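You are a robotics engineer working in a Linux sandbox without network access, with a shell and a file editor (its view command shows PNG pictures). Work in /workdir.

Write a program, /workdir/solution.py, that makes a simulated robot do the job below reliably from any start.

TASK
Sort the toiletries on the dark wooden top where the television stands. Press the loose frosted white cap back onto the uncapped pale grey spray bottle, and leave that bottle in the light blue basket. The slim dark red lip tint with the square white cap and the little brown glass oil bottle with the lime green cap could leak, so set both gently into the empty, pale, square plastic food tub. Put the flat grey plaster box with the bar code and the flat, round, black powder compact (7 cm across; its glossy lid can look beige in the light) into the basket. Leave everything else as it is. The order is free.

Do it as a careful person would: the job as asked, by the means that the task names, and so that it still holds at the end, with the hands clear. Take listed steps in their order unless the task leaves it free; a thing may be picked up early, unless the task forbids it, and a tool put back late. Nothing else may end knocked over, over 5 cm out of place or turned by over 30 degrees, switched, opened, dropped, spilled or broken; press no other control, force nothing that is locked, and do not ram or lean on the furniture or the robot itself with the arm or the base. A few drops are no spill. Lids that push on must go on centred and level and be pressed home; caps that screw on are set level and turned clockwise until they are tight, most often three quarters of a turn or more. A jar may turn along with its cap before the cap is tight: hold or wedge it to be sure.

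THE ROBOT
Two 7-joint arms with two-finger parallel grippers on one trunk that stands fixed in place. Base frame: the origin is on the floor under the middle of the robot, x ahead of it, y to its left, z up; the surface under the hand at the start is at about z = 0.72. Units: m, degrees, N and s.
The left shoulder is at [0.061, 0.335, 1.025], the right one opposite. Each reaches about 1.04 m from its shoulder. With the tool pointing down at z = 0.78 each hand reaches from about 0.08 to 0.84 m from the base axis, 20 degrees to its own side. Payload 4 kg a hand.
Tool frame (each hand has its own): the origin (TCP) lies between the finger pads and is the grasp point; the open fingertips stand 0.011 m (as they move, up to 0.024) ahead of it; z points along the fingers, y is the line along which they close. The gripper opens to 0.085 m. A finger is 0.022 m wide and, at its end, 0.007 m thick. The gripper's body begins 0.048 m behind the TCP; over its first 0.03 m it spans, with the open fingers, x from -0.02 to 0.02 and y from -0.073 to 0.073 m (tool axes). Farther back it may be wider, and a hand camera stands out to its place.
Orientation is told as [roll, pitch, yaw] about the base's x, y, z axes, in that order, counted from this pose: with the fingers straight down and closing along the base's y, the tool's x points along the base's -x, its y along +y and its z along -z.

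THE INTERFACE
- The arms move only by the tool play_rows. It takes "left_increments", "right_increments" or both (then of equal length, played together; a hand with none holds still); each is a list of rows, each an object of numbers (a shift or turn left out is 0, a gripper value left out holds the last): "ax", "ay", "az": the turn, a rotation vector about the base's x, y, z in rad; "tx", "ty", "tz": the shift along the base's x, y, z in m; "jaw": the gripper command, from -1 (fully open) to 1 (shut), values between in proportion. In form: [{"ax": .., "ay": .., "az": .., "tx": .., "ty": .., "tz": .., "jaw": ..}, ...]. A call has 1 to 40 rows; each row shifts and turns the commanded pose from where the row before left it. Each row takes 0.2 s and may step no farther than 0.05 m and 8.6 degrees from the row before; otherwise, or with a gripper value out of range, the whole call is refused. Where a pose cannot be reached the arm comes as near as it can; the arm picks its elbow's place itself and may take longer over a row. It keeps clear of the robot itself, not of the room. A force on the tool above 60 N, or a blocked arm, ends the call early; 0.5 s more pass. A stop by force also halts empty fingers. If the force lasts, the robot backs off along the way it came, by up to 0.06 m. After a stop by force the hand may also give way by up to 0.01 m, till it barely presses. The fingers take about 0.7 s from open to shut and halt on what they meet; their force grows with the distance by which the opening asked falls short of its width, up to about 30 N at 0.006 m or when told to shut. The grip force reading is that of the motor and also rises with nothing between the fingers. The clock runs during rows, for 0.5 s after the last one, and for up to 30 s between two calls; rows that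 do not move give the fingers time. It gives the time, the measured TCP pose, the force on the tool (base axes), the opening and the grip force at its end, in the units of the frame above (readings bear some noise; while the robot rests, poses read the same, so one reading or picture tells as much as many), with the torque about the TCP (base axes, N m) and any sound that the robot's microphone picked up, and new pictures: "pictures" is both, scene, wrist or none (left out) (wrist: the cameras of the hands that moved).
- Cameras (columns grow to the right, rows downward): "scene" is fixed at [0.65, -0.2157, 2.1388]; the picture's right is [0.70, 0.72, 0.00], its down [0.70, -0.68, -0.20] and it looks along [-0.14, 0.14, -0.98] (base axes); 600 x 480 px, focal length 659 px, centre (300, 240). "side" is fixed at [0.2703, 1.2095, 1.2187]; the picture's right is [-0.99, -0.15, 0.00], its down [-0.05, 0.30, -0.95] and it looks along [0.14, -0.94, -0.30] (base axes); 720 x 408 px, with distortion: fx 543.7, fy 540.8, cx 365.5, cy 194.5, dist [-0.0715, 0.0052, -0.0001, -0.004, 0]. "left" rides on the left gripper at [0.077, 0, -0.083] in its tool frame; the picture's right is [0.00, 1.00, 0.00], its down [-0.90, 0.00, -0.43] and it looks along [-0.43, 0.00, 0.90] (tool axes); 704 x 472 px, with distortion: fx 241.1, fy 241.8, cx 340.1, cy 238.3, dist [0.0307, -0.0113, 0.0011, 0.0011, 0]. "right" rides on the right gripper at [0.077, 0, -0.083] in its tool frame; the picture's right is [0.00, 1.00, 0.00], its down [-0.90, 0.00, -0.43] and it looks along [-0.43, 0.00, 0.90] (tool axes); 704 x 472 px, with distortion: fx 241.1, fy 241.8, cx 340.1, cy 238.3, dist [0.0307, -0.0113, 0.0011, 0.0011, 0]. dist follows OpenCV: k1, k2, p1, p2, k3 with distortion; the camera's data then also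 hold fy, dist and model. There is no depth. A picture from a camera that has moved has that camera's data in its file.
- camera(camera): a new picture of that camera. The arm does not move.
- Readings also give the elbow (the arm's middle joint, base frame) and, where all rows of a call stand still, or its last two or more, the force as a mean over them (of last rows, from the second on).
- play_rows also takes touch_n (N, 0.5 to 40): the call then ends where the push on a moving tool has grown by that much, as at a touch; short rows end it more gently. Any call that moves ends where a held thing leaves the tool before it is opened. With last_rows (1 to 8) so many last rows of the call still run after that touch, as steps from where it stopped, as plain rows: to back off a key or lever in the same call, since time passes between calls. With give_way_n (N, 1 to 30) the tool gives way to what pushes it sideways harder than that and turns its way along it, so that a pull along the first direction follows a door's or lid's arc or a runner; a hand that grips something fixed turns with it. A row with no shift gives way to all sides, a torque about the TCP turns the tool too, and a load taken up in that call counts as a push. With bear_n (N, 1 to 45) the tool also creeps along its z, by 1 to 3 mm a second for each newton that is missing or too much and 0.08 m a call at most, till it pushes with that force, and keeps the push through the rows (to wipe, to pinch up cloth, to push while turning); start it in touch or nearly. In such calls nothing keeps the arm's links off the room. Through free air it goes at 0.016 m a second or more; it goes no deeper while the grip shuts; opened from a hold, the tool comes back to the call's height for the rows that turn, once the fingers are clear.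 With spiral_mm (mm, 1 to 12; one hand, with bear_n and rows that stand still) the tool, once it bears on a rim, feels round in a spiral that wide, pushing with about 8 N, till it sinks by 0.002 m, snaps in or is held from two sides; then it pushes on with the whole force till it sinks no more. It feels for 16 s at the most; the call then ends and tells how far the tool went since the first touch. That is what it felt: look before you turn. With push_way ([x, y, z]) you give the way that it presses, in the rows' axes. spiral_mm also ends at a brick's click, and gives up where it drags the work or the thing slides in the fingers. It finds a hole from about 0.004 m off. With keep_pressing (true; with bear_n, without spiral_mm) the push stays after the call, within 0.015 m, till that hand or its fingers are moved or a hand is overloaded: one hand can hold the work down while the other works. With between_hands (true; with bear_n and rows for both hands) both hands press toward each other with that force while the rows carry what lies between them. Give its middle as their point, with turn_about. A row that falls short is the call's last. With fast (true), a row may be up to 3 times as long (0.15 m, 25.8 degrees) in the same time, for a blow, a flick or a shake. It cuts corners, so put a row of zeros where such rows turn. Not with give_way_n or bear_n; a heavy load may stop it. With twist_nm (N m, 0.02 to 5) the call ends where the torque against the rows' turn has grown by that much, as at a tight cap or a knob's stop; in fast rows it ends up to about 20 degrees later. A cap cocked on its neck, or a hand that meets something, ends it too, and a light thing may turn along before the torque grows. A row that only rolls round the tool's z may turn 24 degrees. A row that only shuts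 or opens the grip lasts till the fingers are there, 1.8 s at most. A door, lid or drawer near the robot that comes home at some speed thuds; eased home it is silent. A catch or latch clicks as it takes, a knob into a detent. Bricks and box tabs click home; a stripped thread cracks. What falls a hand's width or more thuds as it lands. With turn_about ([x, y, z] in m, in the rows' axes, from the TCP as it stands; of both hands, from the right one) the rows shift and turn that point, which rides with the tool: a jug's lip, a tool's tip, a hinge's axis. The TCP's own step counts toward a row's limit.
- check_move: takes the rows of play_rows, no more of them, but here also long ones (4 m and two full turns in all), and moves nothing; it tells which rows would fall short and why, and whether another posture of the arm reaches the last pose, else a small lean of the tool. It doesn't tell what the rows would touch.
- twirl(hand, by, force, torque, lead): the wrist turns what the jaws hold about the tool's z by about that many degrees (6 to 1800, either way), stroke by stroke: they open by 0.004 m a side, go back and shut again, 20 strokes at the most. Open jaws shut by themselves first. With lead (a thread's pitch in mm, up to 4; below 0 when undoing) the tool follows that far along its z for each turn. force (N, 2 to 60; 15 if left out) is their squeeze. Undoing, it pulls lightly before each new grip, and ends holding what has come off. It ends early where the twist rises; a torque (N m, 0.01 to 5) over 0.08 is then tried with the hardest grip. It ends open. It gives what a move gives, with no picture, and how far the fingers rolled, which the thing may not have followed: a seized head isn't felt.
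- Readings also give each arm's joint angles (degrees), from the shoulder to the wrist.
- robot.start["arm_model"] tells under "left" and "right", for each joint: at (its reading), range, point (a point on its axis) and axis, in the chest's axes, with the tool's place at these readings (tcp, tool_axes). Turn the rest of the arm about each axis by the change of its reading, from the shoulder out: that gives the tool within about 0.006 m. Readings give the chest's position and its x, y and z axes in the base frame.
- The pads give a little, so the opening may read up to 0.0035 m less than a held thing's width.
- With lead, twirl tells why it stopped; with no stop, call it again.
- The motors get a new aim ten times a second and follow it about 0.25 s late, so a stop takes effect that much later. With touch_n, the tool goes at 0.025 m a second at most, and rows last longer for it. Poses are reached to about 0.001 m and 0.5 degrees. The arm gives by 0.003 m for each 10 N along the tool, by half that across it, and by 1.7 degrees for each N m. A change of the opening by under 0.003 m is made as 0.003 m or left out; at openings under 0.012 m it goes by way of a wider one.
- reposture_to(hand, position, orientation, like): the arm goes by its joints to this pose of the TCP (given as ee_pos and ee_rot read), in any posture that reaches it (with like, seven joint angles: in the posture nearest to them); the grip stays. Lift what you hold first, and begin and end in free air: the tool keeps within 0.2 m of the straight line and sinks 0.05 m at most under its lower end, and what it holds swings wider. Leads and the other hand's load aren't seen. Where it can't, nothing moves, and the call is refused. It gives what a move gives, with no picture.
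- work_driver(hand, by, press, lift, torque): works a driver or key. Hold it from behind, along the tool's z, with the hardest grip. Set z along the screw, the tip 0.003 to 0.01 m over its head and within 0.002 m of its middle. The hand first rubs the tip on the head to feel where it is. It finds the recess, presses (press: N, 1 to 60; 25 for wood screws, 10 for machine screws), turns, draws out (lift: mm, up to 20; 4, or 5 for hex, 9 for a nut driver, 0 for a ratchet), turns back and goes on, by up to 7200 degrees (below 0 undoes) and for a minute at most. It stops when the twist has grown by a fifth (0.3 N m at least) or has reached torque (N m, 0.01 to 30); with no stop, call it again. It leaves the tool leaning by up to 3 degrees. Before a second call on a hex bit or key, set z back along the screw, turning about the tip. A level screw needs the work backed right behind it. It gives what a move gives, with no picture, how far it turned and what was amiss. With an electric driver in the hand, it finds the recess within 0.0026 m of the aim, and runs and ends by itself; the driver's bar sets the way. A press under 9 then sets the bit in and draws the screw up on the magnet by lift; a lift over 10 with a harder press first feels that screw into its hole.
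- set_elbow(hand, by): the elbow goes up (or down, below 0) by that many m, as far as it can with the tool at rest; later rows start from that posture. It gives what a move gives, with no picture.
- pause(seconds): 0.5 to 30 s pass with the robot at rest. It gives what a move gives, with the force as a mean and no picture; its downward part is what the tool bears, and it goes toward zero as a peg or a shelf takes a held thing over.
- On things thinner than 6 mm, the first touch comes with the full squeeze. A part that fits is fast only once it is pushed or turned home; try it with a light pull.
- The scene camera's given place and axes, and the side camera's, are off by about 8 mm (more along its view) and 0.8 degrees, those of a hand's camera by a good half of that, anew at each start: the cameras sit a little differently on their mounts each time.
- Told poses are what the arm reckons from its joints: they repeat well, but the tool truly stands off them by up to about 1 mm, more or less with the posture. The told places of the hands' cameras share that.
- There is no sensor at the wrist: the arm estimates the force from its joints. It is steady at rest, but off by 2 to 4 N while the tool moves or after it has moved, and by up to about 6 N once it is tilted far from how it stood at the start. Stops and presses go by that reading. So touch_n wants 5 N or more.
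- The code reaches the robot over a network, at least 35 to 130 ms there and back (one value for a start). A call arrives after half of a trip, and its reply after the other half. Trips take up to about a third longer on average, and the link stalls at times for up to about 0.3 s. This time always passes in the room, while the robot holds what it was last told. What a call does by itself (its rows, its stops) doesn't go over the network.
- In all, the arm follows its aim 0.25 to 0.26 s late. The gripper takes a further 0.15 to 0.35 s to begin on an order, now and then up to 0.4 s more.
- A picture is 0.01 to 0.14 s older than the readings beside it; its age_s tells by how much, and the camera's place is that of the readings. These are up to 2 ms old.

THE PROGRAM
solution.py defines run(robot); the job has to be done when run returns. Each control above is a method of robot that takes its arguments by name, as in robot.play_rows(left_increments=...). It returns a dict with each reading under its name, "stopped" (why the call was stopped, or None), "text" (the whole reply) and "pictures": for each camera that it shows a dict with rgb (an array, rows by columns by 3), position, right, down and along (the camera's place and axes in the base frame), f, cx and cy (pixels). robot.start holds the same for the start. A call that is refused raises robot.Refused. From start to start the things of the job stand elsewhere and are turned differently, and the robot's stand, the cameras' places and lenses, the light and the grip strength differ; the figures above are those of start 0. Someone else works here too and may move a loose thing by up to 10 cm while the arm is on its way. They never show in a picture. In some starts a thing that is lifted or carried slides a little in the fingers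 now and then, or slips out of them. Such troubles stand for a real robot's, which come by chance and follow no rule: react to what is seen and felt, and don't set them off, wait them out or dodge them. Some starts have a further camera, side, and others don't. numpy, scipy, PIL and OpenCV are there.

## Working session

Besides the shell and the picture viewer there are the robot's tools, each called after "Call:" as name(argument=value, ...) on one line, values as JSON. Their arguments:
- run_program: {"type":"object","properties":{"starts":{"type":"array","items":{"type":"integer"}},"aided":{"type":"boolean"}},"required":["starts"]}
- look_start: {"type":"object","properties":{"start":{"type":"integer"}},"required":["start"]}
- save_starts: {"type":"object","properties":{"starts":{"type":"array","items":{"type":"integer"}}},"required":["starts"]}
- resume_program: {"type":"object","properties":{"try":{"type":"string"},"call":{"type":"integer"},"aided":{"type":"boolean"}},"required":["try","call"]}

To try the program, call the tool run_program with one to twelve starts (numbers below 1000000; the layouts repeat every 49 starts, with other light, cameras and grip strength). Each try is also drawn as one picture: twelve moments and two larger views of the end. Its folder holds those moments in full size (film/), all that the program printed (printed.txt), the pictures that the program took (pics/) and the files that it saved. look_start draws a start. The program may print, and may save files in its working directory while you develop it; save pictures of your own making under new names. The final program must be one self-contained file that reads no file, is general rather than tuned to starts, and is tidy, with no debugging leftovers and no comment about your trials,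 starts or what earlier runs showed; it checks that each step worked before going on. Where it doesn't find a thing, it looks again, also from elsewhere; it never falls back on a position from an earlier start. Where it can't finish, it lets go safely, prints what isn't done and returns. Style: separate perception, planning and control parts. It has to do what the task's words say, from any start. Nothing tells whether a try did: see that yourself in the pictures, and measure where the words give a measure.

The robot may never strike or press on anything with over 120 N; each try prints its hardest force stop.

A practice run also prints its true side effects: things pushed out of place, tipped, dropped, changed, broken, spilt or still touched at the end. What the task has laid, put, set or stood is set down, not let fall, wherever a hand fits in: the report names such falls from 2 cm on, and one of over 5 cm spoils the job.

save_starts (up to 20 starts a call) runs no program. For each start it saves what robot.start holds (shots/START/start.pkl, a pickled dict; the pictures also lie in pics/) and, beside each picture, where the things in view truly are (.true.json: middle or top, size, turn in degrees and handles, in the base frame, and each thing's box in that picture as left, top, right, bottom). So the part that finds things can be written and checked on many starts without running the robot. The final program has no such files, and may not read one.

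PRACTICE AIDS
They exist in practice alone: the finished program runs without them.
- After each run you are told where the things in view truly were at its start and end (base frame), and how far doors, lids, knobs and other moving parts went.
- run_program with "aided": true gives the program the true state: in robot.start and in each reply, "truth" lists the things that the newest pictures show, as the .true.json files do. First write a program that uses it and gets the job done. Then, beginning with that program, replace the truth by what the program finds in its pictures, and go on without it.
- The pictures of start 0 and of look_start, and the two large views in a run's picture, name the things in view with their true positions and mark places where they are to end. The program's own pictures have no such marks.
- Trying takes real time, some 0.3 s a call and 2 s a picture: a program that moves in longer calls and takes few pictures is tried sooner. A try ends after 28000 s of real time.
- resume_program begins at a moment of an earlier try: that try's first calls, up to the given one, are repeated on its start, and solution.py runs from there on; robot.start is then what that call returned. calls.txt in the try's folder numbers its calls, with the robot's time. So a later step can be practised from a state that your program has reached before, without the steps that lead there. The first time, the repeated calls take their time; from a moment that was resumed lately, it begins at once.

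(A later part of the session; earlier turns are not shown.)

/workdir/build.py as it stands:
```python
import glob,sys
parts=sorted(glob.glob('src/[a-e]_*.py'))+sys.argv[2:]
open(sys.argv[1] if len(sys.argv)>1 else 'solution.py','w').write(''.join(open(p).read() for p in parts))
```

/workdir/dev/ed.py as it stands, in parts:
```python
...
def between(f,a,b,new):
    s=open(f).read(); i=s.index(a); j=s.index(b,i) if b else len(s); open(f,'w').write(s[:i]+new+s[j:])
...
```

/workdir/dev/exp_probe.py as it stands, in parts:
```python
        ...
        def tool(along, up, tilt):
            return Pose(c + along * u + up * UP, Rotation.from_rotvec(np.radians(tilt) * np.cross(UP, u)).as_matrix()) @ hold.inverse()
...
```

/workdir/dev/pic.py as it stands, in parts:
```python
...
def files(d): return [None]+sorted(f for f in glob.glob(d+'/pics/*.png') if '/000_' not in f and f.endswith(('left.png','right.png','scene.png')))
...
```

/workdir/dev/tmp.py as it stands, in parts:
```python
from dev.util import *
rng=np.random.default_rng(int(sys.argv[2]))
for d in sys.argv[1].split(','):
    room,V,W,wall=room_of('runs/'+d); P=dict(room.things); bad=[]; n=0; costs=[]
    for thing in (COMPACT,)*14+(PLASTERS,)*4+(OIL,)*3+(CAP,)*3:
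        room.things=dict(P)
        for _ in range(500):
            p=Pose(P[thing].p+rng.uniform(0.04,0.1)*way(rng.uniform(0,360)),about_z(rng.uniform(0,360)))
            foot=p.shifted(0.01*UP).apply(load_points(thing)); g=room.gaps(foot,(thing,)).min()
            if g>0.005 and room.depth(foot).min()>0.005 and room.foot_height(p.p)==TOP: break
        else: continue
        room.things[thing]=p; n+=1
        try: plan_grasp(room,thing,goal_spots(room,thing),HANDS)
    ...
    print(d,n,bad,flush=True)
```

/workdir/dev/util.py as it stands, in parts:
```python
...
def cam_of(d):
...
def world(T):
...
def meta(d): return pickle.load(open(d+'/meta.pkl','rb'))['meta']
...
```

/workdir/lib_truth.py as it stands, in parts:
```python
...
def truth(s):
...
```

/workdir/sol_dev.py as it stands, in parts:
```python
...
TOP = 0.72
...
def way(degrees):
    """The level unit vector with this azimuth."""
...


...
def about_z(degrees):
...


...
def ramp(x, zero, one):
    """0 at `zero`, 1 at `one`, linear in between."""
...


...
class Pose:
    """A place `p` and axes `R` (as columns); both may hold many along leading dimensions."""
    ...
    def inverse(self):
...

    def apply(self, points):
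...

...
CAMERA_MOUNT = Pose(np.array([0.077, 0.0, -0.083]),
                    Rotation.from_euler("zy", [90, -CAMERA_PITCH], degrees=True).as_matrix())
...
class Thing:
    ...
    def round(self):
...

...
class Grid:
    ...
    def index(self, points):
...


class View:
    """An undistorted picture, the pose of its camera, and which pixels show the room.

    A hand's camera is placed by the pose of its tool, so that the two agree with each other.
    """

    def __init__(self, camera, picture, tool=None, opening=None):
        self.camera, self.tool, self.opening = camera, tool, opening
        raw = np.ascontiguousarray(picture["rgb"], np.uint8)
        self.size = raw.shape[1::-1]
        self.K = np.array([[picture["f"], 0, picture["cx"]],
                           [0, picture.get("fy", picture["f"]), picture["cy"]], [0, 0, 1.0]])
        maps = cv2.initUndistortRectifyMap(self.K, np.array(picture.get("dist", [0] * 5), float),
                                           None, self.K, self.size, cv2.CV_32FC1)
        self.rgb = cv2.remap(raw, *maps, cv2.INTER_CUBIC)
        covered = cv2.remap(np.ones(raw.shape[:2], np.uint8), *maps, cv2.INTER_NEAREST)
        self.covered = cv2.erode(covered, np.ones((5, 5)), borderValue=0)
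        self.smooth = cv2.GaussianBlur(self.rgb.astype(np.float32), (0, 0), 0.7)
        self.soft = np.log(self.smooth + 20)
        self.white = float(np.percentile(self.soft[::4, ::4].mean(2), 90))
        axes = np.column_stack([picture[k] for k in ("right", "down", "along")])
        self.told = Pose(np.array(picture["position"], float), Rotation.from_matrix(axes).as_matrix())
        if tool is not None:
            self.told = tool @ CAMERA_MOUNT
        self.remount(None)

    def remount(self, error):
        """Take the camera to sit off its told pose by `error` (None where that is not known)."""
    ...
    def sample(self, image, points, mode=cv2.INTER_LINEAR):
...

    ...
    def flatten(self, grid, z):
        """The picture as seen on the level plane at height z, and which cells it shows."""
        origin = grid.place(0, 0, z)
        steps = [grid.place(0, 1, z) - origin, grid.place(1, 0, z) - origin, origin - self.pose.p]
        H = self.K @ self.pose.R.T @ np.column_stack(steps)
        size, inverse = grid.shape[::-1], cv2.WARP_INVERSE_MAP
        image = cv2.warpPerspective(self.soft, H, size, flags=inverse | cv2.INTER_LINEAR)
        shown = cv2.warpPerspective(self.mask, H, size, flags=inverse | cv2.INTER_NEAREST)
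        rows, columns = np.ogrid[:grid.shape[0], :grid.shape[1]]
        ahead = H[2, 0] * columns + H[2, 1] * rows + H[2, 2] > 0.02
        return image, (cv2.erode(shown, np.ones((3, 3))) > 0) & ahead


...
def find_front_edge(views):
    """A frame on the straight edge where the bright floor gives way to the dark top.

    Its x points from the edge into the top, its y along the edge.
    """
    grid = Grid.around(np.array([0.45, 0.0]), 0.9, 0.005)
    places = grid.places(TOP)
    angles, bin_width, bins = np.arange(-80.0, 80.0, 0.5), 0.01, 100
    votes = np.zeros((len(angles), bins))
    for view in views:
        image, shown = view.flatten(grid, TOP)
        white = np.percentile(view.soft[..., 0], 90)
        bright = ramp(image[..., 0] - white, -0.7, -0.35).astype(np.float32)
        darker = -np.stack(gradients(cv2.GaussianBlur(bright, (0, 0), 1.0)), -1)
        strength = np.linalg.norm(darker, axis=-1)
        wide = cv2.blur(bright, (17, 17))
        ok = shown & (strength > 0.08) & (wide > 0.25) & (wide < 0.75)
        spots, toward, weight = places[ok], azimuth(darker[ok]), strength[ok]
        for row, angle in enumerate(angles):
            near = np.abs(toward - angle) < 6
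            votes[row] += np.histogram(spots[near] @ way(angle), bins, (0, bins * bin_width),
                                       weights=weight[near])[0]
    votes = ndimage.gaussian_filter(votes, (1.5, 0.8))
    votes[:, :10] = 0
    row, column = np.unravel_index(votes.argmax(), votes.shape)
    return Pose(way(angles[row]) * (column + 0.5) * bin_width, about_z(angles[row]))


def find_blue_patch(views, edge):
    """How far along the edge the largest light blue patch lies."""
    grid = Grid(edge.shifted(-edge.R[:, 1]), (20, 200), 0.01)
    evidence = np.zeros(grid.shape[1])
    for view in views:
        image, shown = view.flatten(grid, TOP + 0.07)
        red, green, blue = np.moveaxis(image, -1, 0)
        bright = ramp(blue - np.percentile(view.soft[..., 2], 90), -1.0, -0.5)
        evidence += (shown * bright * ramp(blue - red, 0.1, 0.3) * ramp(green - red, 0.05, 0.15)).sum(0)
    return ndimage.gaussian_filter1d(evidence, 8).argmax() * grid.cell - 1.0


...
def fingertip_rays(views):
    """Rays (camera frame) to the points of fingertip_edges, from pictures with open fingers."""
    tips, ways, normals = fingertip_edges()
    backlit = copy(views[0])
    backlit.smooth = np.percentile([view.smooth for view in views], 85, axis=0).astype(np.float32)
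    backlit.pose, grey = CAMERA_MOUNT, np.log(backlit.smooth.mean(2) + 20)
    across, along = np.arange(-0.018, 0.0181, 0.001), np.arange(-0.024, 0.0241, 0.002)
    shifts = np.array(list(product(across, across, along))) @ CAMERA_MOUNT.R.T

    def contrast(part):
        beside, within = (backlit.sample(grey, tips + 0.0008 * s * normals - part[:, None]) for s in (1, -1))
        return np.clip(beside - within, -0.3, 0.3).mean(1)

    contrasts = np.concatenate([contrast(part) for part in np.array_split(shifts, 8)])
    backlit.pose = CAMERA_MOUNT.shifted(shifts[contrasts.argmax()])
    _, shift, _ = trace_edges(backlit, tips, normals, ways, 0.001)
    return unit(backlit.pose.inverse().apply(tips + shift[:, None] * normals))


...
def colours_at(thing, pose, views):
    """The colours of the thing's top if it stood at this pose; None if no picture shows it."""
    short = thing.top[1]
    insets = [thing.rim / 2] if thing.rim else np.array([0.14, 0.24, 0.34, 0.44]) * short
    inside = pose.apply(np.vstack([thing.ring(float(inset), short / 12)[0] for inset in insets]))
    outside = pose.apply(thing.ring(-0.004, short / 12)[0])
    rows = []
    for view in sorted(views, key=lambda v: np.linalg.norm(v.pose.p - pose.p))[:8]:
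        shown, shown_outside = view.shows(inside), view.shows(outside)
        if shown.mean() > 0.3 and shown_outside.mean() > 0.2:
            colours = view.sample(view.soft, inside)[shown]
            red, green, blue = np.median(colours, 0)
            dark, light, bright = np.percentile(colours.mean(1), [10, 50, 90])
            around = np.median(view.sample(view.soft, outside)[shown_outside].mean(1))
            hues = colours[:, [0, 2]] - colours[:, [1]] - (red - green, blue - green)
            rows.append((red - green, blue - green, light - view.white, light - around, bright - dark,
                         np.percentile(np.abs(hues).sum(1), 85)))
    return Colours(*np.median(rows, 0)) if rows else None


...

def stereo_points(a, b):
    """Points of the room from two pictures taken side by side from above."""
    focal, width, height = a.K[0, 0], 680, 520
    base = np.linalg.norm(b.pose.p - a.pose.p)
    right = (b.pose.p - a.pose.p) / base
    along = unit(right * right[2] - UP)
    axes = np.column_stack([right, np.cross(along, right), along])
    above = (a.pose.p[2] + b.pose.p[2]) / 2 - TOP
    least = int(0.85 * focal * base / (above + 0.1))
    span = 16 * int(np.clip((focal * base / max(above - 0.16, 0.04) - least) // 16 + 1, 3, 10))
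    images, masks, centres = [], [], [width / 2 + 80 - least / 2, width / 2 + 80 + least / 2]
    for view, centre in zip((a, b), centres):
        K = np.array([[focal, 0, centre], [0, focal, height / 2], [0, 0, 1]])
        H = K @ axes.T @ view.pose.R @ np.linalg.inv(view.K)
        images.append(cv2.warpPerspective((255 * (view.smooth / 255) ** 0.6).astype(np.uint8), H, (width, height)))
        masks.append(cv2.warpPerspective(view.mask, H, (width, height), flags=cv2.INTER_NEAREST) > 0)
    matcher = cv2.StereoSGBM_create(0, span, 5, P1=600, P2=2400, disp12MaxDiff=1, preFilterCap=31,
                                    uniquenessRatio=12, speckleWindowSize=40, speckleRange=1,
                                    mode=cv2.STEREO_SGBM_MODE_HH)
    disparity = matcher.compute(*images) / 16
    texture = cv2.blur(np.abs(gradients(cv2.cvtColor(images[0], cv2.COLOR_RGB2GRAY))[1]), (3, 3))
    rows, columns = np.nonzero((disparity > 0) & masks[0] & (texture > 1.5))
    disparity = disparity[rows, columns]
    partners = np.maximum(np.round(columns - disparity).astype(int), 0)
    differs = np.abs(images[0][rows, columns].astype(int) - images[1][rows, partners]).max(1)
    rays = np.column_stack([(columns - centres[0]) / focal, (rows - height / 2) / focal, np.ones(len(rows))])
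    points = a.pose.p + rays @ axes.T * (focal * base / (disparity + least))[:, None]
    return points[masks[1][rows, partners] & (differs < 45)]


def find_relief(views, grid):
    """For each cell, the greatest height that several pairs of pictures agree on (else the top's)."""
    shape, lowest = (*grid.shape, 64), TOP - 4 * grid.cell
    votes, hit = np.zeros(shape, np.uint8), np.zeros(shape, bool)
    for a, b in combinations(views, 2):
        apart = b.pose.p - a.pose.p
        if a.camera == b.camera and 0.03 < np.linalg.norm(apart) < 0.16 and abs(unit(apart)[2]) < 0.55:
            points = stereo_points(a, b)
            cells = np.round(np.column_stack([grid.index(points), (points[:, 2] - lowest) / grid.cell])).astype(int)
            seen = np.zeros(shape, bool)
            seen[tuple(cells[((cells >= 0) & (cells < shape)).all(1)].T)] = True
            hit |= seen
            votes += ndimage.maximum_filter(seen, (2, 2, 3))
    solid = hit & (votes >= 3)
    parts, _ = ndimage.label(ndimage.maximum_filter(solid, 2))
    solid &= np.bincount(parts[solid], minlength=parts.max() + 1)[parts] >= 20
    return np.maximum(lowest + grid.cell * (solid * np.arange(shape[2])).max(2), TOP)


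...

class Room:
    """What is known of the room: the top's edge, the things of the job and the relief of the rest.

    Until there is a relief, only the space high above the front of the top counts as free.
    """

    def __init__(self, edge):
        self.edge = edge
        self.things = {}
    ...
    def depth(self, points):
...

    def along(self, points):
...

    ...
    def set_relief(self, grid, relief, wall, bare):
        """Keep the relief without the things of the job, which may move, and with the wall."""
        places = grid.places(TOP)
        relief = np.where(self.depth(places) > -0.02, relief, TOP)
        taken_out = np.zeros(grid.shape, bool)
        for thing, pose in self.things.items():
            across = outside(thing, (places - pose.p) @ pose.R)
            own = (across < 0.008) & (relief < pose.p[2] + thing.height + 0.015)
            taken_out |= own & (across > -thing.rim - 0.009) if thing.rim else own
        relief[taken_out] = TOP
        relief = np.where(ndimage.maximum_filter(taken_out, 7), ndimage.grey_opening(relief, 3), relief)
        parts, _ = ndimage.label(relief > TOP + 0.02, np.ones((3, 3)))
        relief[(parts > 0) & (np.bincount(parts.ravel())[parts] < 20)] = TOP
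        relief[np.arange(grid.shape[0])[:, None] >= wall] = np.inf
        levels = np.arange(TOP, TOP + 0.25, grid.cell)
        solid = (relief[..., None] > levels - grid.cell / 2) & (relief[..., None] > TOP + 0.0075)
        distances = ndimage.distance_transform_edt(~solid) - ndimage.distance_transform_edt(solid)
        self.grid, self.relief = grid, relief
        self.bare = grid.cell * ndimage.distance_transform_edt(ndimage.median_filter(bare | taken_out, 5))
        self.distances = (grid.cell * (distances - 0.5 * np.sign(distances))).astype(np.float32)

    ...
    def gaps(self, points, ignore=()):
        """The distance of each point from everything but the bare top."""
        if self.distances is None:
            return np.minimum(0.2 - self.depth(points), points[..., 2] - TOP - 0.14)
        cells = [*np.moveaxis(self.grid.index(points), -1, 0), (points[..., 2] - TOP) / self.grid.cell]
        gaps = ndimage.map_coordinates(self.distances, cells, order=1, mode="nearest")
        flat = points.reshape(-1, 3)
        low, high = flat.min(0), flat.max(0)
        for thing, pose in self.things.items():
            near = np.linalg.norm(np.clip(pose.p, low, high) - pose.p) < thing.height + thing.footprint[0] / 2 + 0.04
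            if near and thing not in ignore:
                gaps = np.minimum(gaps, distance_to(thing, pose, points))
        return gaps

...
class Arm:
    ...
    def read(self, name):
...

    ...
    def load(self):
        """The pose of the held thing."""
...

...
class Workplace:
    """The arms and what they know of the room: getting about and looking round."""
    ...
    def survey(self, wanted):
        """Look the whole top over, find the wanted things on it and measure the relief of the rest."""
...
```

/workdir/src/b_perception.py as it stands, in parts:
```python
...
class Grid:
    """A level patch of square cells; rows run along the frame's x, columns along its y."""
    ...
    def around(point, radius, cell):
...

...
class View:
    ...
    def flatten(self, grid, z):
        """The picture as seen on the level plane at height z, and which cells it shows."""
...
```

```bash
cd /workdir; cp sol_dev.py /tmp/sol_old.py; cat > /tmp/e1.py <<'E'
from dev.ed import *
sub(B,'''class View:
    """An undistorted''','''def tone(values):
    """Pixel values on a logarithmic scale, on which a change of the light is only an offset."""
    return np.log(values + 20)


class View:
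    """An undistorted''')
sub(B,'''        self.soft = np.log(self.smooth + 20)
        self.white = float(np.percentile(self.soft[::4, ::4].mean(2), 90))
''','''        tones = tone(self.smooth[::4, ::4])
        self.white = float(np.percentile(tones.mean(2), 90))
        self.white_rgb = np.percentile(tones, 90, axis=(0, 1))
''')
sub(B,'"""The picture as seen on the level plane','"""The picture\'s tones as seen on the level plane')
sub(B,'image = cv2.warpPerspective(self.soft, H, size, flags=inverse | cv2.INTER_LINEAR)','image = cv2.warpPerspective(tone(self.smooth), H, size, flags=inverse | cv2.INTER_LINEAR)')
sub(B,'''        white = np.percentile(view.soft[..., 0], 90)
        bright = ramp(image[..., 0] - white, -0.7''','''        bright = ramp(image[..., 0] - view.white_rgb[0], -0.7''')
sub(B,'blue - np.percentile(view.soft[..., 2], 90)','blue - view.white_rgb[2]')
sub(B,'np.log(backlit.smooth.mean(2) + 20)','tone(backlit.smooth.mean(2))')
sub(B,'colours = view.sample(view.soft, inside)[shown]','colours = tone(view.sample(view.smooth, inside)[shown])')
sub(B,'np.median(view.sample(view.soft, outside)[shown_outside].mean(1))','np.median(tone(view.sample(view.smooth, outside)[shown_outside]).mean(1))')
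sub(B,'def stereo_points(a, b):','''def disparities(left, right, span, band=130, overlap=20):
    """The disparity of each pixel of the left picture, worked out band by band to save memory."""
    matcher = cv2.StereoSGBM_create(0, span, 5, P1=600, P2=2400, disp12MaxDiff=1, preFilterCap=31,
                                    uniquenessRatio=12, speckleWindowSize=40, speckleRange=1,
                                    mode=cv2.STEREO_SGBM_MODE_HH)
    bands = []
    for first in range(0, len(left), band):
        rows = slice(max(first - overlap, 0), first + band + overlap)
        bands.append(matcher.compute(left[rows], right[rows])[first - rows.start:][:band])
    return np.vstack(bands) / 16


def stereo_points(a, b):''')
s=open(B).read(); i=s.index('    matcher = cv2.StereoSGBM_create',s.index('def stereo_points')); j=s.index('    texture = ',i)
open(B,'w').write(s[:i]+'    disparity = disparities(*images, span)\n'+s[j:])
sub(B,'''            seen[tuple(cells''','''            seen[tuple(cells''')
sub(C,'class Room:','''def distance_field(solid):
    """For a stack of level slices: how many cells each cell lies from the nearest solid one."""
    within = np.array([cv2.distanceTransform(np.uint8(~part), cv2.DIST_L2, cv2.DIST_MASK_PRECISE) for part in solid])
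    within = np.minimum(within, 1000) ** 2
    squares = within.copy()
    for apart in range(1, len(solid)):
        np.minimum(squares[apart:], within[:-apart] + apart ** 2, out=squares[apart:])
        np.minimum(squares[:-apart], within[apart:] + apart ** 2, out=squares[:-apart])
    return np.sqrt(squares, out=squares)


class Room:''')
between(C,'        solid = (relief[..., None] > levels','        self.grid, self.relief = grid, relief','''        solid = (relief > levels[:, None, None] - grid.cell / 2) & (relief > TOP + 0.0075)
''')
sub(C,"        self.distances = (grid.cell * (distances - 0.5 * np.sign(distances))).astype(np.float32)","        self.distances = grid.cell * np.where(solid, 0.5 - distance_field(~solid), distance_field(solid) - 0.5)")
sub(C,"cells = [*np.moveaxis(self.grid.index(points), -1, 0), (points[..., 2] - TOP) / self.grid.cell]","cells = [(points[..., 2] - TOP) / self.grid.cell, *np.moveaxis(self.grid.index(points), -1, 0)]")
E
python /tmp/e1.py; python build.py sol_dev.py; grep -n "soft" src/[abcd]*.py; cat >> tmp.py <<'E'
if len(sys.argv)>1:
    sys.path.insert(0,'/tmp'); import sol_old as O
    V2=[]
    for f,v in zip(files(d)[1:],V):
        p=load(f); u=O.View(v.camera,p,O.Pose(v.tool.p,v.tool.R),0.085); e=v.told.inverse()@v.pose; u.remount(O.Pose(e.p,e.R)); V2.append(u)
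    o=O.Workplace.__new__(O.Workplace); o.room=O.Room(O.find_front_edge(V2)); o.middle=O.find_blue_patch(V2,o.room.edge); o.surveys=0; o.handled=set()
    o.take_pictures=lambda span:V2; o.survey(O.THINGS)
    a,b=w.room,o.room; print(a.edge.p,b.edge.p,a.distances.dtype)
    df=np.nan_to_num(a.relief-b.relief); print('relief diff >6mm',(np.abs(df)>0.0061).sum(),'of',(a.relief>TOP+.01).sum()-np.isinf(a.relief).sum())
    for t,u in zip(a.things.values(),b.things.values()): print(np.round((t.p-u.p)*1000,2),end='')
    a.set_relief(a.grid,np.where(np.isinf(b.relief),TOP,b.relief),np.isinf(b.relief).argmax(0),a.bare>0)
    b.set_relief(b.grid,np.where(np.isinf(b.relief),TOP,b.relief),np.isinf(b.relief).argmax(0),a.bare>0)
    print(np.abs(np.moveaxis(a.distances,0,2)-b.distances).max())
E
python tmp.py 1 2>&1 | grep -v Warn
```

```text
  df=np.nan_to_num(a.relief-b.relief); print('relief diff >6mm',(np.abs(df)>0.0061).sum(),'of',(a.relief>TOP+.01).sum()-np.isinf(a.relief).sum())
import 91 MB 0.6 s
views 191 MB 1.0 s
mount True 288 MB 2.6 s
mount True 288 MB 3.9 s
edge 288 MB 4.4 s
find_wall 288 MB 5.0 s
sightings 288 MB 10.9 s
sightings 288 MB 12.3 s
sightings 288 MB 12.6 s
sightings 288 MB 12.9 s
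sightings 288 MB 13.3 s
sightings 288 MB 13.6 s
sightings 288 MB 15.1 s
sightings 288 MB 15.4 s
find_relief 298 MB 21.6 s
survey 308 MB 22.3 s
['basket', 'tub', 'spray bottle', 'cap', 'lip tint', 'oil bottle', 'plaster box', 'powder compact']
grasp 308 MB 22.4 s
[ 0.20327638 -0.19975914  0.        ] [ 0.20327638 -0.19975914  0.        ] float32
relief diff >6mm 18 of 4069
[0. 0. 0.][0. 0. 0.][0. 0. 0.][0. 0. 0.][0. 0. 0.][0. 0. 0.][0. 0. 0.][0. 0. 0.]2.9802322e-08
```

```bash
cd /workdir; grep -v "  lower" runs/030_start184/log.txt | cut -c1-150 | head -48; echo; grep -E "locate|!!" runs/030_start182/log.txt | cut -c1-120 | head -12; echo; grep -A12 -E "grip.*o0.0[456]" runs/030_start158/log.txt | tail -14 | cut -c1-170
```

```text
 77.0 locate basket err [5.1, -1.8, -0.0] tilt 0 ['0.91', '0.63', '0.46']
 77.0 locate tub False ['0.39', '0.39', '0.31']
 77.0 locate spray bottle err [0.8, 1.2, -0.0] tilt None ['0.81', '0.17', '0.00']
 77.0 locate cap err [-0.0, 0.1, -0.7] tilt 0 ['0.97']
 77.0 locate lip tint err [-0.0, 2.1, 0.0] tilt 0 ['0.94', '0.28']
 77.0 locate oil bottle False []
 77.0 locate plaster box err [-0.1, 0.0, 0.0] tilt 0 ['0.96', '0.50', '0.42']
 77.0 locate powder compact err [1.4, 2.4, 0.5] tilt 0 ['0.88', '0.24', '0.23']
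107.7 confirm#18 cap True 1.00 1.00 err [-0.3, -0.3, -0.7] tilt 0
114.0 confirm#19 cap True 1.00 1.00 err [0.0, -0.2, -0.7] tilt 0
117.1 confirm#20 cap True 1.00 1.00 err [-0.3, -0.2, -0.7] tilt 0
118.6   grip l [0.5522, -0.1116, 0.7594] h-89 l8 q[8, 54, 46] F[0.5, -0.4, 0.0] o0.0363/12
118.6 confirm#21 cap True 1.00 1.00 err [0.0, -0.2, -0.7] tilt 0
128.3   in hand#22 err [0.8, 0.7, -0.3] tilt 0 seen 0.93 [0.0, -0.0, 0.1]
128.3 confirm#22 spray bottle True 0.97 1.00 err [1.4, 0.7, -0.0] tilt None
137.2 HOOK True
158.1    X#118 play_rows heard: snap
158.1   press True r [0.5881, -0.018, 0.8847] h0 l0 q[24, 72, -45] F[-1.6, 0.1, 15.2] o0.0000/19
159.5 !! Trouble the oil bottle was not found
212.2 confirm#42 basket False 0.45 1.00 err [2.9, -1.6, -0.0] tilt 0
212.2 locate basket err [-0.3, 0.6, -0.0] tilt 0 ['0.79', '0.39', '0.32']
212.2 locate tub err [-0.1, 1.2, 0.0] tilt 0 ['0.98', '0.16']
212.2 confirm#42 lip tint False 0.33 0.00 err [3.9, -0.5, -0.0] tilt 0
212.2 locate lip tint err [0.4, 0.5, -0.0] tilt 0 ['0.86', '0.54']
212.2 locate oil bottle err [0.1, 1.1, 2.0] tilt 0 ['0.90']
212.2 confirm#42 plaster box True 0.90 1.00 err [-0.3, 0.2, 0.0] tilt 0
212.2 locate plaster box err [-0.3, 0.2, 0.0] tilt 0 None
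212.2 confirm#42 powder compact True 0.66 1.00 err [0.8, 0.8, 0.5] tilt 0
212.2 locate powder compact err [0.8, 0.8, 0.5] tilt 0 None
241.5 confirm#43 oil bottle True 1.00 1.00 err [-0.4, 1.2, 2.0] tilt 0
249.1 confirm#44 oil bottle True 1.00 1.00 err [-0.2, 1.0, 2.0] tilt 0
252.7 confirm#45 oil bottle True 1.00 1.00 err [-0.1, 0.9, 2.0] tilt 0
254.2   grip l [0.8636, 0.1586, 0.7794] h-59 l38 q[-20, 54, 72] F[0.9, 0.4, -0.7] o0.0200/28
254.2 confirm#46 oil bottle True 1.00 1.00 err [0.4, 0.5, 2.0] tilt 0
267.6   in hand#47 err [0.7, 0.8, 2.3] tilt 0 seen 1.00 [-0.1, -0.1, 2.0]
267.6 confirm#47 tub True 0.95 1.00 err [0.2, 1.7, 0.0] tilt 0
285.2 confirm#49 tub True 0.94 1.00 err [0.9, 1.1, 0.0] tilt 0
285.2 locate tub err [0.9, 1.1, 0.0] tilt 0 None
285.2 confirm#49 oil bottle True 0.95 1.00 err [0.4, 0.9, 1.9] tilt 0
285.2 locate oil bottle err [0.4, 0.9, 1.9] tilt 0 None
285.2 PUT oil bottle ([0.889, 0.338, 0.758], -44.0, 0) released [0.889 0.339 0.723] in basket [375.7, 90.3]
291.2 confirm#50 lip tint True 1.00 1.00 err [0.2, 1.7, -0.0] tilt 0
295.1 confirm#51 lip tint True 1.00 1.00 err [0.1, 1.5, -0.0] tilt 0
297.8 confirm#52 lip tint True 0.93 1.00 err [-0.1, 1.4, -0.0] tilt 0
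299.3   grip l [0.6658, 0.1294, 0.8258] h72 l24 q[3, 70, -100] F[0.4, -0.2, 0.3] o0.0181/23
299.3 confirm#53 lip tint True 1.00 0.48 err [-0.1, 1.3, -0.0] tilt 0
309.8   in hand#54 err [0.0, 1.8, 0.3] tilt 0 seen 1.00 [-0.0, 0.0, -1.5]
309.8 confirm#54 tub True 1.00 1.00 err [0.2, 1.5, 0.0] tilt 0

 54.2 locate basket err [0.8, 1.0, 0.0] tilt 0 ['0.92', '0.36', '0.33']
 54.2 locate tub err [1.0, 0.3, -0.0] tilt 0 ['0.96', '0.33', '0.32']
 54.2 locate spray bottle err [1.2, 0.9, -0.0] tilt None ['0.80', '0.12', '0.00']
 54.2 locate cap err [1.1, 0.9, -0.7] tilt 0 ['0.93', '0.08', '0.06']
 54.2 locate lip tint err [0.4, 0.8, 0.0] tilt 0 ['0.96', '0.31']
 54.2 locate oil bottle err [-0.4, -0.3, 2.0] tilt 0 ['0.94']
 54.2 locate plaster box err [1.5, -0.0, -0.0] tilt 0 ['0.96', '0.42', '0.40']
 54.2 locate powder compact err [-0.1, -0.3, 0.5] tilt 0 ['0.82', '0.34', '0.28']
162.9 locate tub err [1.0, -0.5, -0.0] tilt 0 None
162.9 locate oil bottle err [1.2, -0.2, 1.8] tilt 0 None
162.9 !! Trouble no way to take and place the lip tint
219.9 locate basket err [1.0, 1.2, 0.0] tilt 0 None

--
342.7   grip l [0.4259, 0.1924, 0.7431] h49 l-20 q[-20, 38, -40] F[-0.1, 1.1, -0.1] o0.0593/11
342.7 confirm#68 plaster box True 0.68 1.00 err [1.6, 3.0, -0.0] tilt 0
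353.0   in hand#69 err [-2.3, 2.1, 9.1] tilt 2 seen 0.81 [-0.0, -0.0, -9.2]
353.0 confirm#69 basket True 0.95 1.00 err [-1.4, 1.4, -0.0] tilt 0
359.1   lower 0.8594 False l [0.5069, 0.5031, 0.8593] h150 l-20 q[-45, 42, -80] F[-0.6, 0.7, -0.3] o0.0588/10
362.0   lower 0.8344 True l [0.5078, 0.5023, 0.8435] h150 l-20 q[-47, 40, -78] F[0.4, 1.1, 2.5] o0.0593/11
367.3 confirm#71 plaster box False 0.25 1.00 err [-7.9, 2.4, 0.2] tilt 23
367.3 locate plaster box err [52.4, -40.0, -91.0] tilt 23 ['0.66', '0.41', '0.31']
367.3 !! Trouble the plaster box did not stay in the basket
419.5 confirm#88 basket True 0.90 1.00 err [-0.4, 0.3, -0.0] tilt 0
419.5 locate basket err [-0.4, 0.3, -0.0] tilt 0 None
419.5 confirm#88 tub True 0.88 1.00 err [-0.0, 0.0, -0.0] tilt 0
419.5 locate tub err [-0.0, 0.0, -0.0] tilt 0 None
```

```bash
cd /workdir; cat > tmp.py <<'E'
from dev.util import *
d='runs/030_start184'; M=meta(d)
for i,m in enumerate(M[:24]):
    T={t['name']:t for t in m['truth'] or []}; b=T.get('plastic basket')
    print(i+1,m['call'],m['side'],m['ee_pos'],np.round(m['ee_rot']),np.round(m['joint angles']),b and (b['centre'],b['yaw']))
print(pickle.load(open(d+'/meta.pkl','rb'))['errors'].keys())
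E
python tmp.py | cut -c1-200; head -62 runs/030_start184/calls.txt | grep -v -E "check_move" | tr '\n' ';' | cut -c1-1500
```

```text
1 9 left [0.3328, 0.0104, 0.9267] [  -0.   21. -180.] [ 58.  18.  -6. 115.  32.  43. -87.] ([0.632, 0.051, 0.774], -148.0)
2 12 left [0.4287, 0.0591, 0.9245] [  -0.   21. -170.] [ 46.  21.  -2. 110.  28.  42. -78.] ([0.632, 0.051, 0.774], -148.0)
3 15 left [0.3489, 0.1027, 0.9256] [   0.   21. -140.] [  58.   18.    4.  114.   26.   52. -112.] ([0.632, 0.051, 0.774], -148.0)
4 18 left [0.4477, 0.2348, 0.9315] [ -0.  13. 120.] [-38.  26. -60. 113.  20.  45.  31.] ([0.632, 0.051, 0.774], -148.0)
5 21 left [0.3605, 0.2008, 0.9317] [   0.   13. -120.] [  13.   14.  -26.  118.   23.   54. -114.] ([0.632, 0.051, 0.774], -148.0)
6 24 left [0.4458, 0.2617, 0.9314] [  -0.   13. -130.] [  1.  18. -23. 112.  25.  51. -89.] ([0.632, 0.051, 0.774], -148.0)
7 28 left [0.3751, 0.423, 0.9316] [ -0.  13. 110.] [-58.  16. -36. 117.  -4.  51.  96.] ([0.632, 0.051, 0.774], -148.0)
8 31 left [0.4558, 0.4533, 0.9248] [  0.  21. 140.] [-56.  22. -31. 113. -13.  41.  77.] ([0.632, 0.051, 0.774], -148.0)
9 34 left [0.4018, 0.4327, 0.9316] [ -0.  13. -90.] [  1.  14.   8. 116.  14.  50. -92.] ([0.632, 0.051, 0.774], -148.0)
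10 37 left [0.4543, 0.5589, 0.9252] [ -0.  21. 160.] [-74.  28. -45. 108.   4.  39.  53.] ([0.632, 0.051, 0.774], -148.0)
11 42 right [0.3345, -0.0365, 0.9265] [  0.  21. 160.] [  37.   23.  -33.  112.   41.   56. -114.] ([0.632, 0.051, 0.774], -148.0)
12 45 right [0.4201, -0.0986, 0.9241] [  0.  21. 160.] [ 24.  22. -29. 112.  42.  50. -99.] ([0.632, 0.051, 0.774], -148.0)
13 49 right [0.3788, -0.2368, 0.9407] [ -0.   5. -80.] [-21.  15. -39. 115.   5.  53.  80.] ([0.632, 0.051, 0.774], -148.0)
14 52 right [0.4108, -0.1982, 0.9317] [ -0.  13. 140.] [ 24.  14.  -8. 115.  19.  48. -84.] ([0.632, 0.051, 0.774], -148.0)
15 55 right [0.341, -0.2369, 0.9323] [ -0.  13. 110.] [  28.    9.   -4.  122.   17.   53. -112.] ([0.632, 0.051, 0.774], -148.0)
16 58 right [0.4184, -0.4016, 0.9319] [   0.   13. -120.] [-66.  25. -58. 114.  11.  48.  64.] ([0.628, 0.054, 0.774], -146.0)
17 61 right [0.3667, -0.3399, 0.9393] [-0.  5. 80.] [ -23.   10.  -29.  119.   12.   54. -113.] ([0.628, 0.054, 0.774], -146.0)
18 68 left [0.5522, -0.1104, 0.8262] [ 0.  8. 90.] [ 32.  57. -15.  58.   8.  61.  46.] ([0.628, 0.054, 0.774], -146.0)
19 75 left [0.5511, -0.1111, 0.7857] [-0.  8. 90.] [ 32.  59. -15.  61.   8.  55.  46.] ([0.628, 0.054, 0.774], -146.0)
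20 79 left [0.5521, -0.1116, 0.7592] [ 0.  8. 90.] [ 33.  62. -15.  61.   8.  54.  46.] ([0.628, 0.054, 0.774], -146.0)
21 81 left [0.5522, -0.1116, 0.7594] [ 0.  8. 90.] [ 33.  62. -15.  61.   8.  54.  46.] ([0.628, 0.054, 0.774], -146.0)
22 90 left [0.5192, -0.0316, 0.9028] [  -0.    8. -170.] [ 50.  41.  16.  75.  -5.  60. -46.] ([0.628, 0.054, 0.774], -146.0)
23 128 left [0.5949, 0.0104, 0.9256] [  0.  21. 130.] [ 25.  36.  -3.  84. -10.  42.  29.] ([0.628, 0.054, 0.774], -146.0)
24 131 left [0.5588, 0.0766, 0.9246] [   0.   21. -170.] [ 55.  33.  32.  94.  -5.  41. -37.] ([0.628, 0.054, 0.774], -146.0)
dict_keys(['left', 'right'])
2 1.4 s play_rows;4 2.8 s play_rows;6 9.5 s play_rows;8 14.9 s play_rows;9 15.0 s camera;11 16.4 s play_rows;12 16.5 s camera;14 18.1 s play_rows;15 18.2 s camera;17 21.7 s play_rows;18 21.8 s camera;20 25.8 s play_rows;21 25.9 s camera;23 27.4 s play_rows;24 27.5 s camera;26 31.9 s play_rows;27 34.0 s set_elbow;28 34.1 s camera;30 35.6 s play_rows;31 35.8 s camera;33 39.9 s play_rows;34 40.1 s camera;36 43.6 s play_rows;37 43.7 s camera;39 47.8 s play_rows;41 52.4 s play_rows;42 52.5 s camera;44 54.7 s play_rows;45 54.8 s camera;47 58.7 s play_rows;48 61.0 s set_elbow;49 61.1 s camera;51 65.6 s play_rows;52 65.8 s camera;54 67.3 s play_rows;55 67.4 s camera;57 71.8 s play_rows;58 72.0 s camera;60 77.0 s play_rows;61 77.1 s camera;
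```

```bash
cd /workdir; ls shots | wc -l; ls shots | tr '\n' ' '; cat lib_truth.py; cat > tmp.py <<'E'
from dev.util import *
d='runs/030_start184'; M=meta(d)
for i in (12,13,14,15,16,17,35,36):
    T={t['name']:t for t in M[i]['truth'] or []}; print(i+1,T.get('television'))
V=[]
for c in ('left','right','scene'):
    p=load(d+'/pics/000_%s.png'%c); V.append(View(c,p,cam_of(p)@CAMERA_MOUNT.inverse(),0.085) if c!='scene' else View(c,p))
e=find_front_edge(V); print(e.p,e.yaw)
for v in V: e=find_front_edge([v]); print(v.camera,e.p,e.yaw)
g=Grid.around(np.array([0.45,0.0]),0.9,0.005)
im=np.hstack([((np.exp(v.flatten(g,TOP)[0])-20)*v.flatten(g,TOP)[1][...,None]).clip(0,255).astype(np.uint8)[::-1,::-1] for v in V])
cv2.imwrite('pics/m.png',cv2.resize(im[...,::-1],None,fx=1.3,fy=1.3))
E
python tmp.py | cut -c1-200
```

```text
49
0 1 10 11 12 13 14 15 16 17 18 19 2 20 21 22 23 24 25 26 27 28 29 3 30 31 32 33 34 35 36 37 38 39 4 40 41 42 43 44 45 46 47 48 5 6 7 8 9 import json,glob,pickle,os
def truth(s):
    T={}
    for f in sorted(glob.glob(f'shots/{s}/pics/*.true.json')):
        for t in json.load(open(f))['things']:
            k=t['name']
            if k=='baby shoe':
                k='shoe%.3f'%t['centre'][1]
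            T[k]=t
    return T
def start(s): return pickle.load(open(f'shots/{s}/start.pkl','rb'))
13 None
14 None
15 None
16 None
17 None
18 None
36 None
37 None
[ 0.33468115 -0.01461249  0.        ] -2.5
left [ 0.17324116 -0.17324116  0.        ] -45.00000000000001
right [ 0.24097883 -0.23271055  0.        ] -43.99999999999999
scene [ 0.22306288 -0.2080095   0.        ] -43.0
```

View /workdir/pics/m.png

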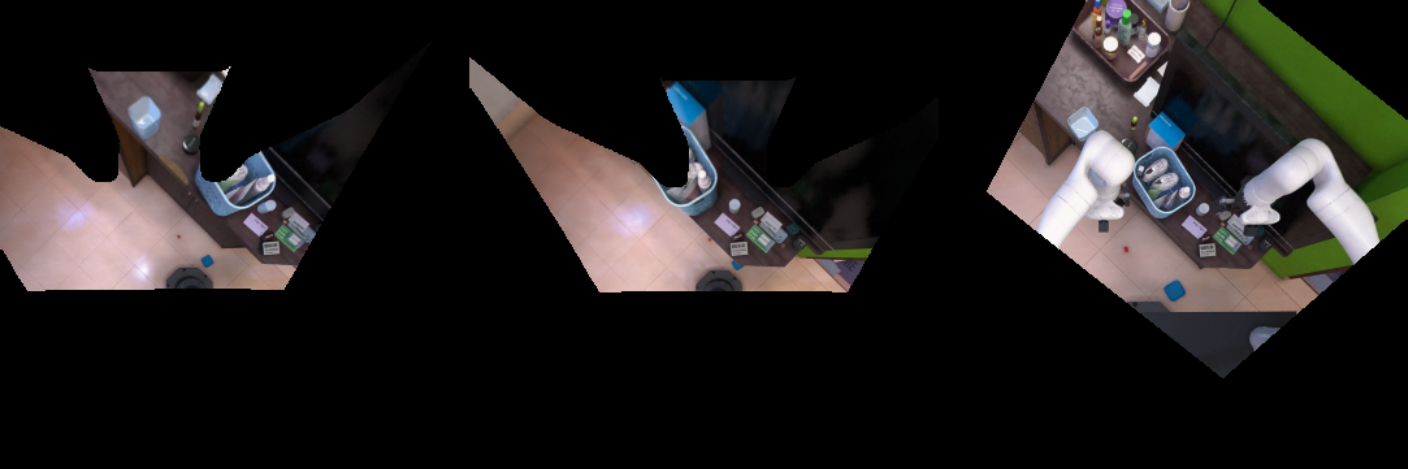

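```bash
cd /workdir; cat > /tmp/e1.py <<'E'
from dev.ed import *
sub(B,'''    Its x points from the edge into the top, its y along the edge.
''','''    Its x points from the edge into the top, its y along the edge. The pictures agree better on its
    direction than on its place: from before the top, the dark cabinet under it shows as well.
''')
sub(B,'''    votes = np.zeros((len(angles), bins))
    for view in views:
''','''    votes = np.zeros((len(views), len(angles), bins))
    for view, own in zip(views, votes):
''')
between(B,'            votes[row] += np.histogram','def find_blue_patch','''            own[row] = np.histogram(spots[near] @ way(angle), bins, (0, bins * bin_width), weights=weight[near])[0]
    votes = ndimage.gaussian_filter(votes, (0, 1.5, 0.8))
    votes[..., :10] = 0
    direction = angles[votes.max(2).sum(0).argmax()]
    votes = votes.sum(0) * (np.abs(angles - direction) < 6)[:, None]
    row, column = np.unravel_index(votes.argmax(), votes.shape)
    return Pose(way(angles[row]) * (column + 0.5) * bin_width, about_z(angles[row]))


''')
E
python /tmp/e1.py; python build.py sol_dev.py; cat > tmp.py <<'E'
from dev.util import *
import sol_dev
S={int(d.split('/')[1]):d for d in glob.glob('shots/*')}
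for d in sorted(glob.glob('runs/*')):
    if os.path.exists(d+'/pics/000_left.png'): S.setdefault(int(d.split('start')[1]),d)
keep={}; gf=ndimage.gaussian_filter
def g2(a,*x,**k): keep['v']=gf(a,*x,**k); return keep['v']
ndimage.gaussian_filter=g2
rows=[]
for s,d in sorted(S.items()):
    W=world(truth(s%49)); V=[]
    for c in ('left','right','scene'):
        p=load(d+'/pics/000_%s.png'%c); V.append(View(c,p,cam_of(p)@CAMERA_MOUNT.inverse(),0.085) if c!='scene' else View(c,p))
    e=find_front_edge(V); m=find_blue_patch(V,e); A=np.arange(-80,80,.5); near=np.abs(A-W.yaw)<10
    v=keep['v']; new=v.max(2).sum(0); old=v.sum(0).max(1)
    b=W.apply(np.array([[0.46,-0.117,0]]))[0]; r=Room(e)
    rows.append((round(new[~near].max()/new[near].max(),2),round(old[~near].max()/old[near].max(),2),s,s%49,round(e.yaw-W.yaw,1),round((r.depth(b)-0.085)*1000),round((r.along(b)-m)*1000)))
rows=np.array(sorted(rows,reverse=True)); np.set_printoptions(suppress=True); print(len(rows)); print(rows[:12]); print(rows.min(0),rows.max(0))
E
python tmp.py | cut -c1-200
```

```text
81
[[  0.57   0.78  48.    48.    -0.5   -3.    47.  ]
 [  0.55   0.74 166.    19.    -0.5   -3.    17.  ]
 [  0.52   0.68  93.    44.     0.     0.    23.  ]
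 [  0.52   0.55   5.     5.     1.5    1.    42.  ]
 [  0.5    1.12 184.    37.     3.    35.    42.  ]
 [  0.5    0.65 108.    10.    -0.5  -13.    26.  ]
 [  0.5    0.62 105.     7.     0.   -10.    13.  ]
 [  0.46   0.67  57.     8.     0.5   -6.    29.  ]
 [  0.46   0.64 100.     2.     0.5    4.    -1.  ]
 [  0.46   0.58 191.    44.     0.     0.    13.  ]
 [  0.46   0.5   11.    11.     1.5   13.    21.  ]
 [  0.46   0.49 163.    16.    -2.    -3.    -4.  ]]
[  0.11   0.11   0.     0.    -2.   -22.   -35.  ] [  0.57   1.12 193.    48.     3.    59.    54.  ]
```

```bash
cd /workdir; cat > tmp.py <<'E'
from dev.util import *
d='runs/030_start184'; M=meta(d); last={}
for i,m in enumerate(M[:45]):
    for t in m['truth'] or []:
        k=t['name']; v=(t['centre'],t.get('yaw'))
        if k in('television','cotton pad box') and last.get(k)!=v: print(i+1,k,v,t.get('size'))
        last[k]=v
E
python tmp.py | cut -c1-200; python -m dev.pic runs/030_start184 15 16; grep -n -E "!!|CHECK" runs/030_start182/log.txt | cut -c1-200
```

```text
25 cotton pad box ([0.787, 0.049, 0.775], -125.0) [0.118, 0.07, 0.11]
35 television ([0.696, -0.214, 0.925], -125.0) [0.74, 0.183, 0.411]
40:162.9 !! Trouble no way to take and place the lip tint
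```

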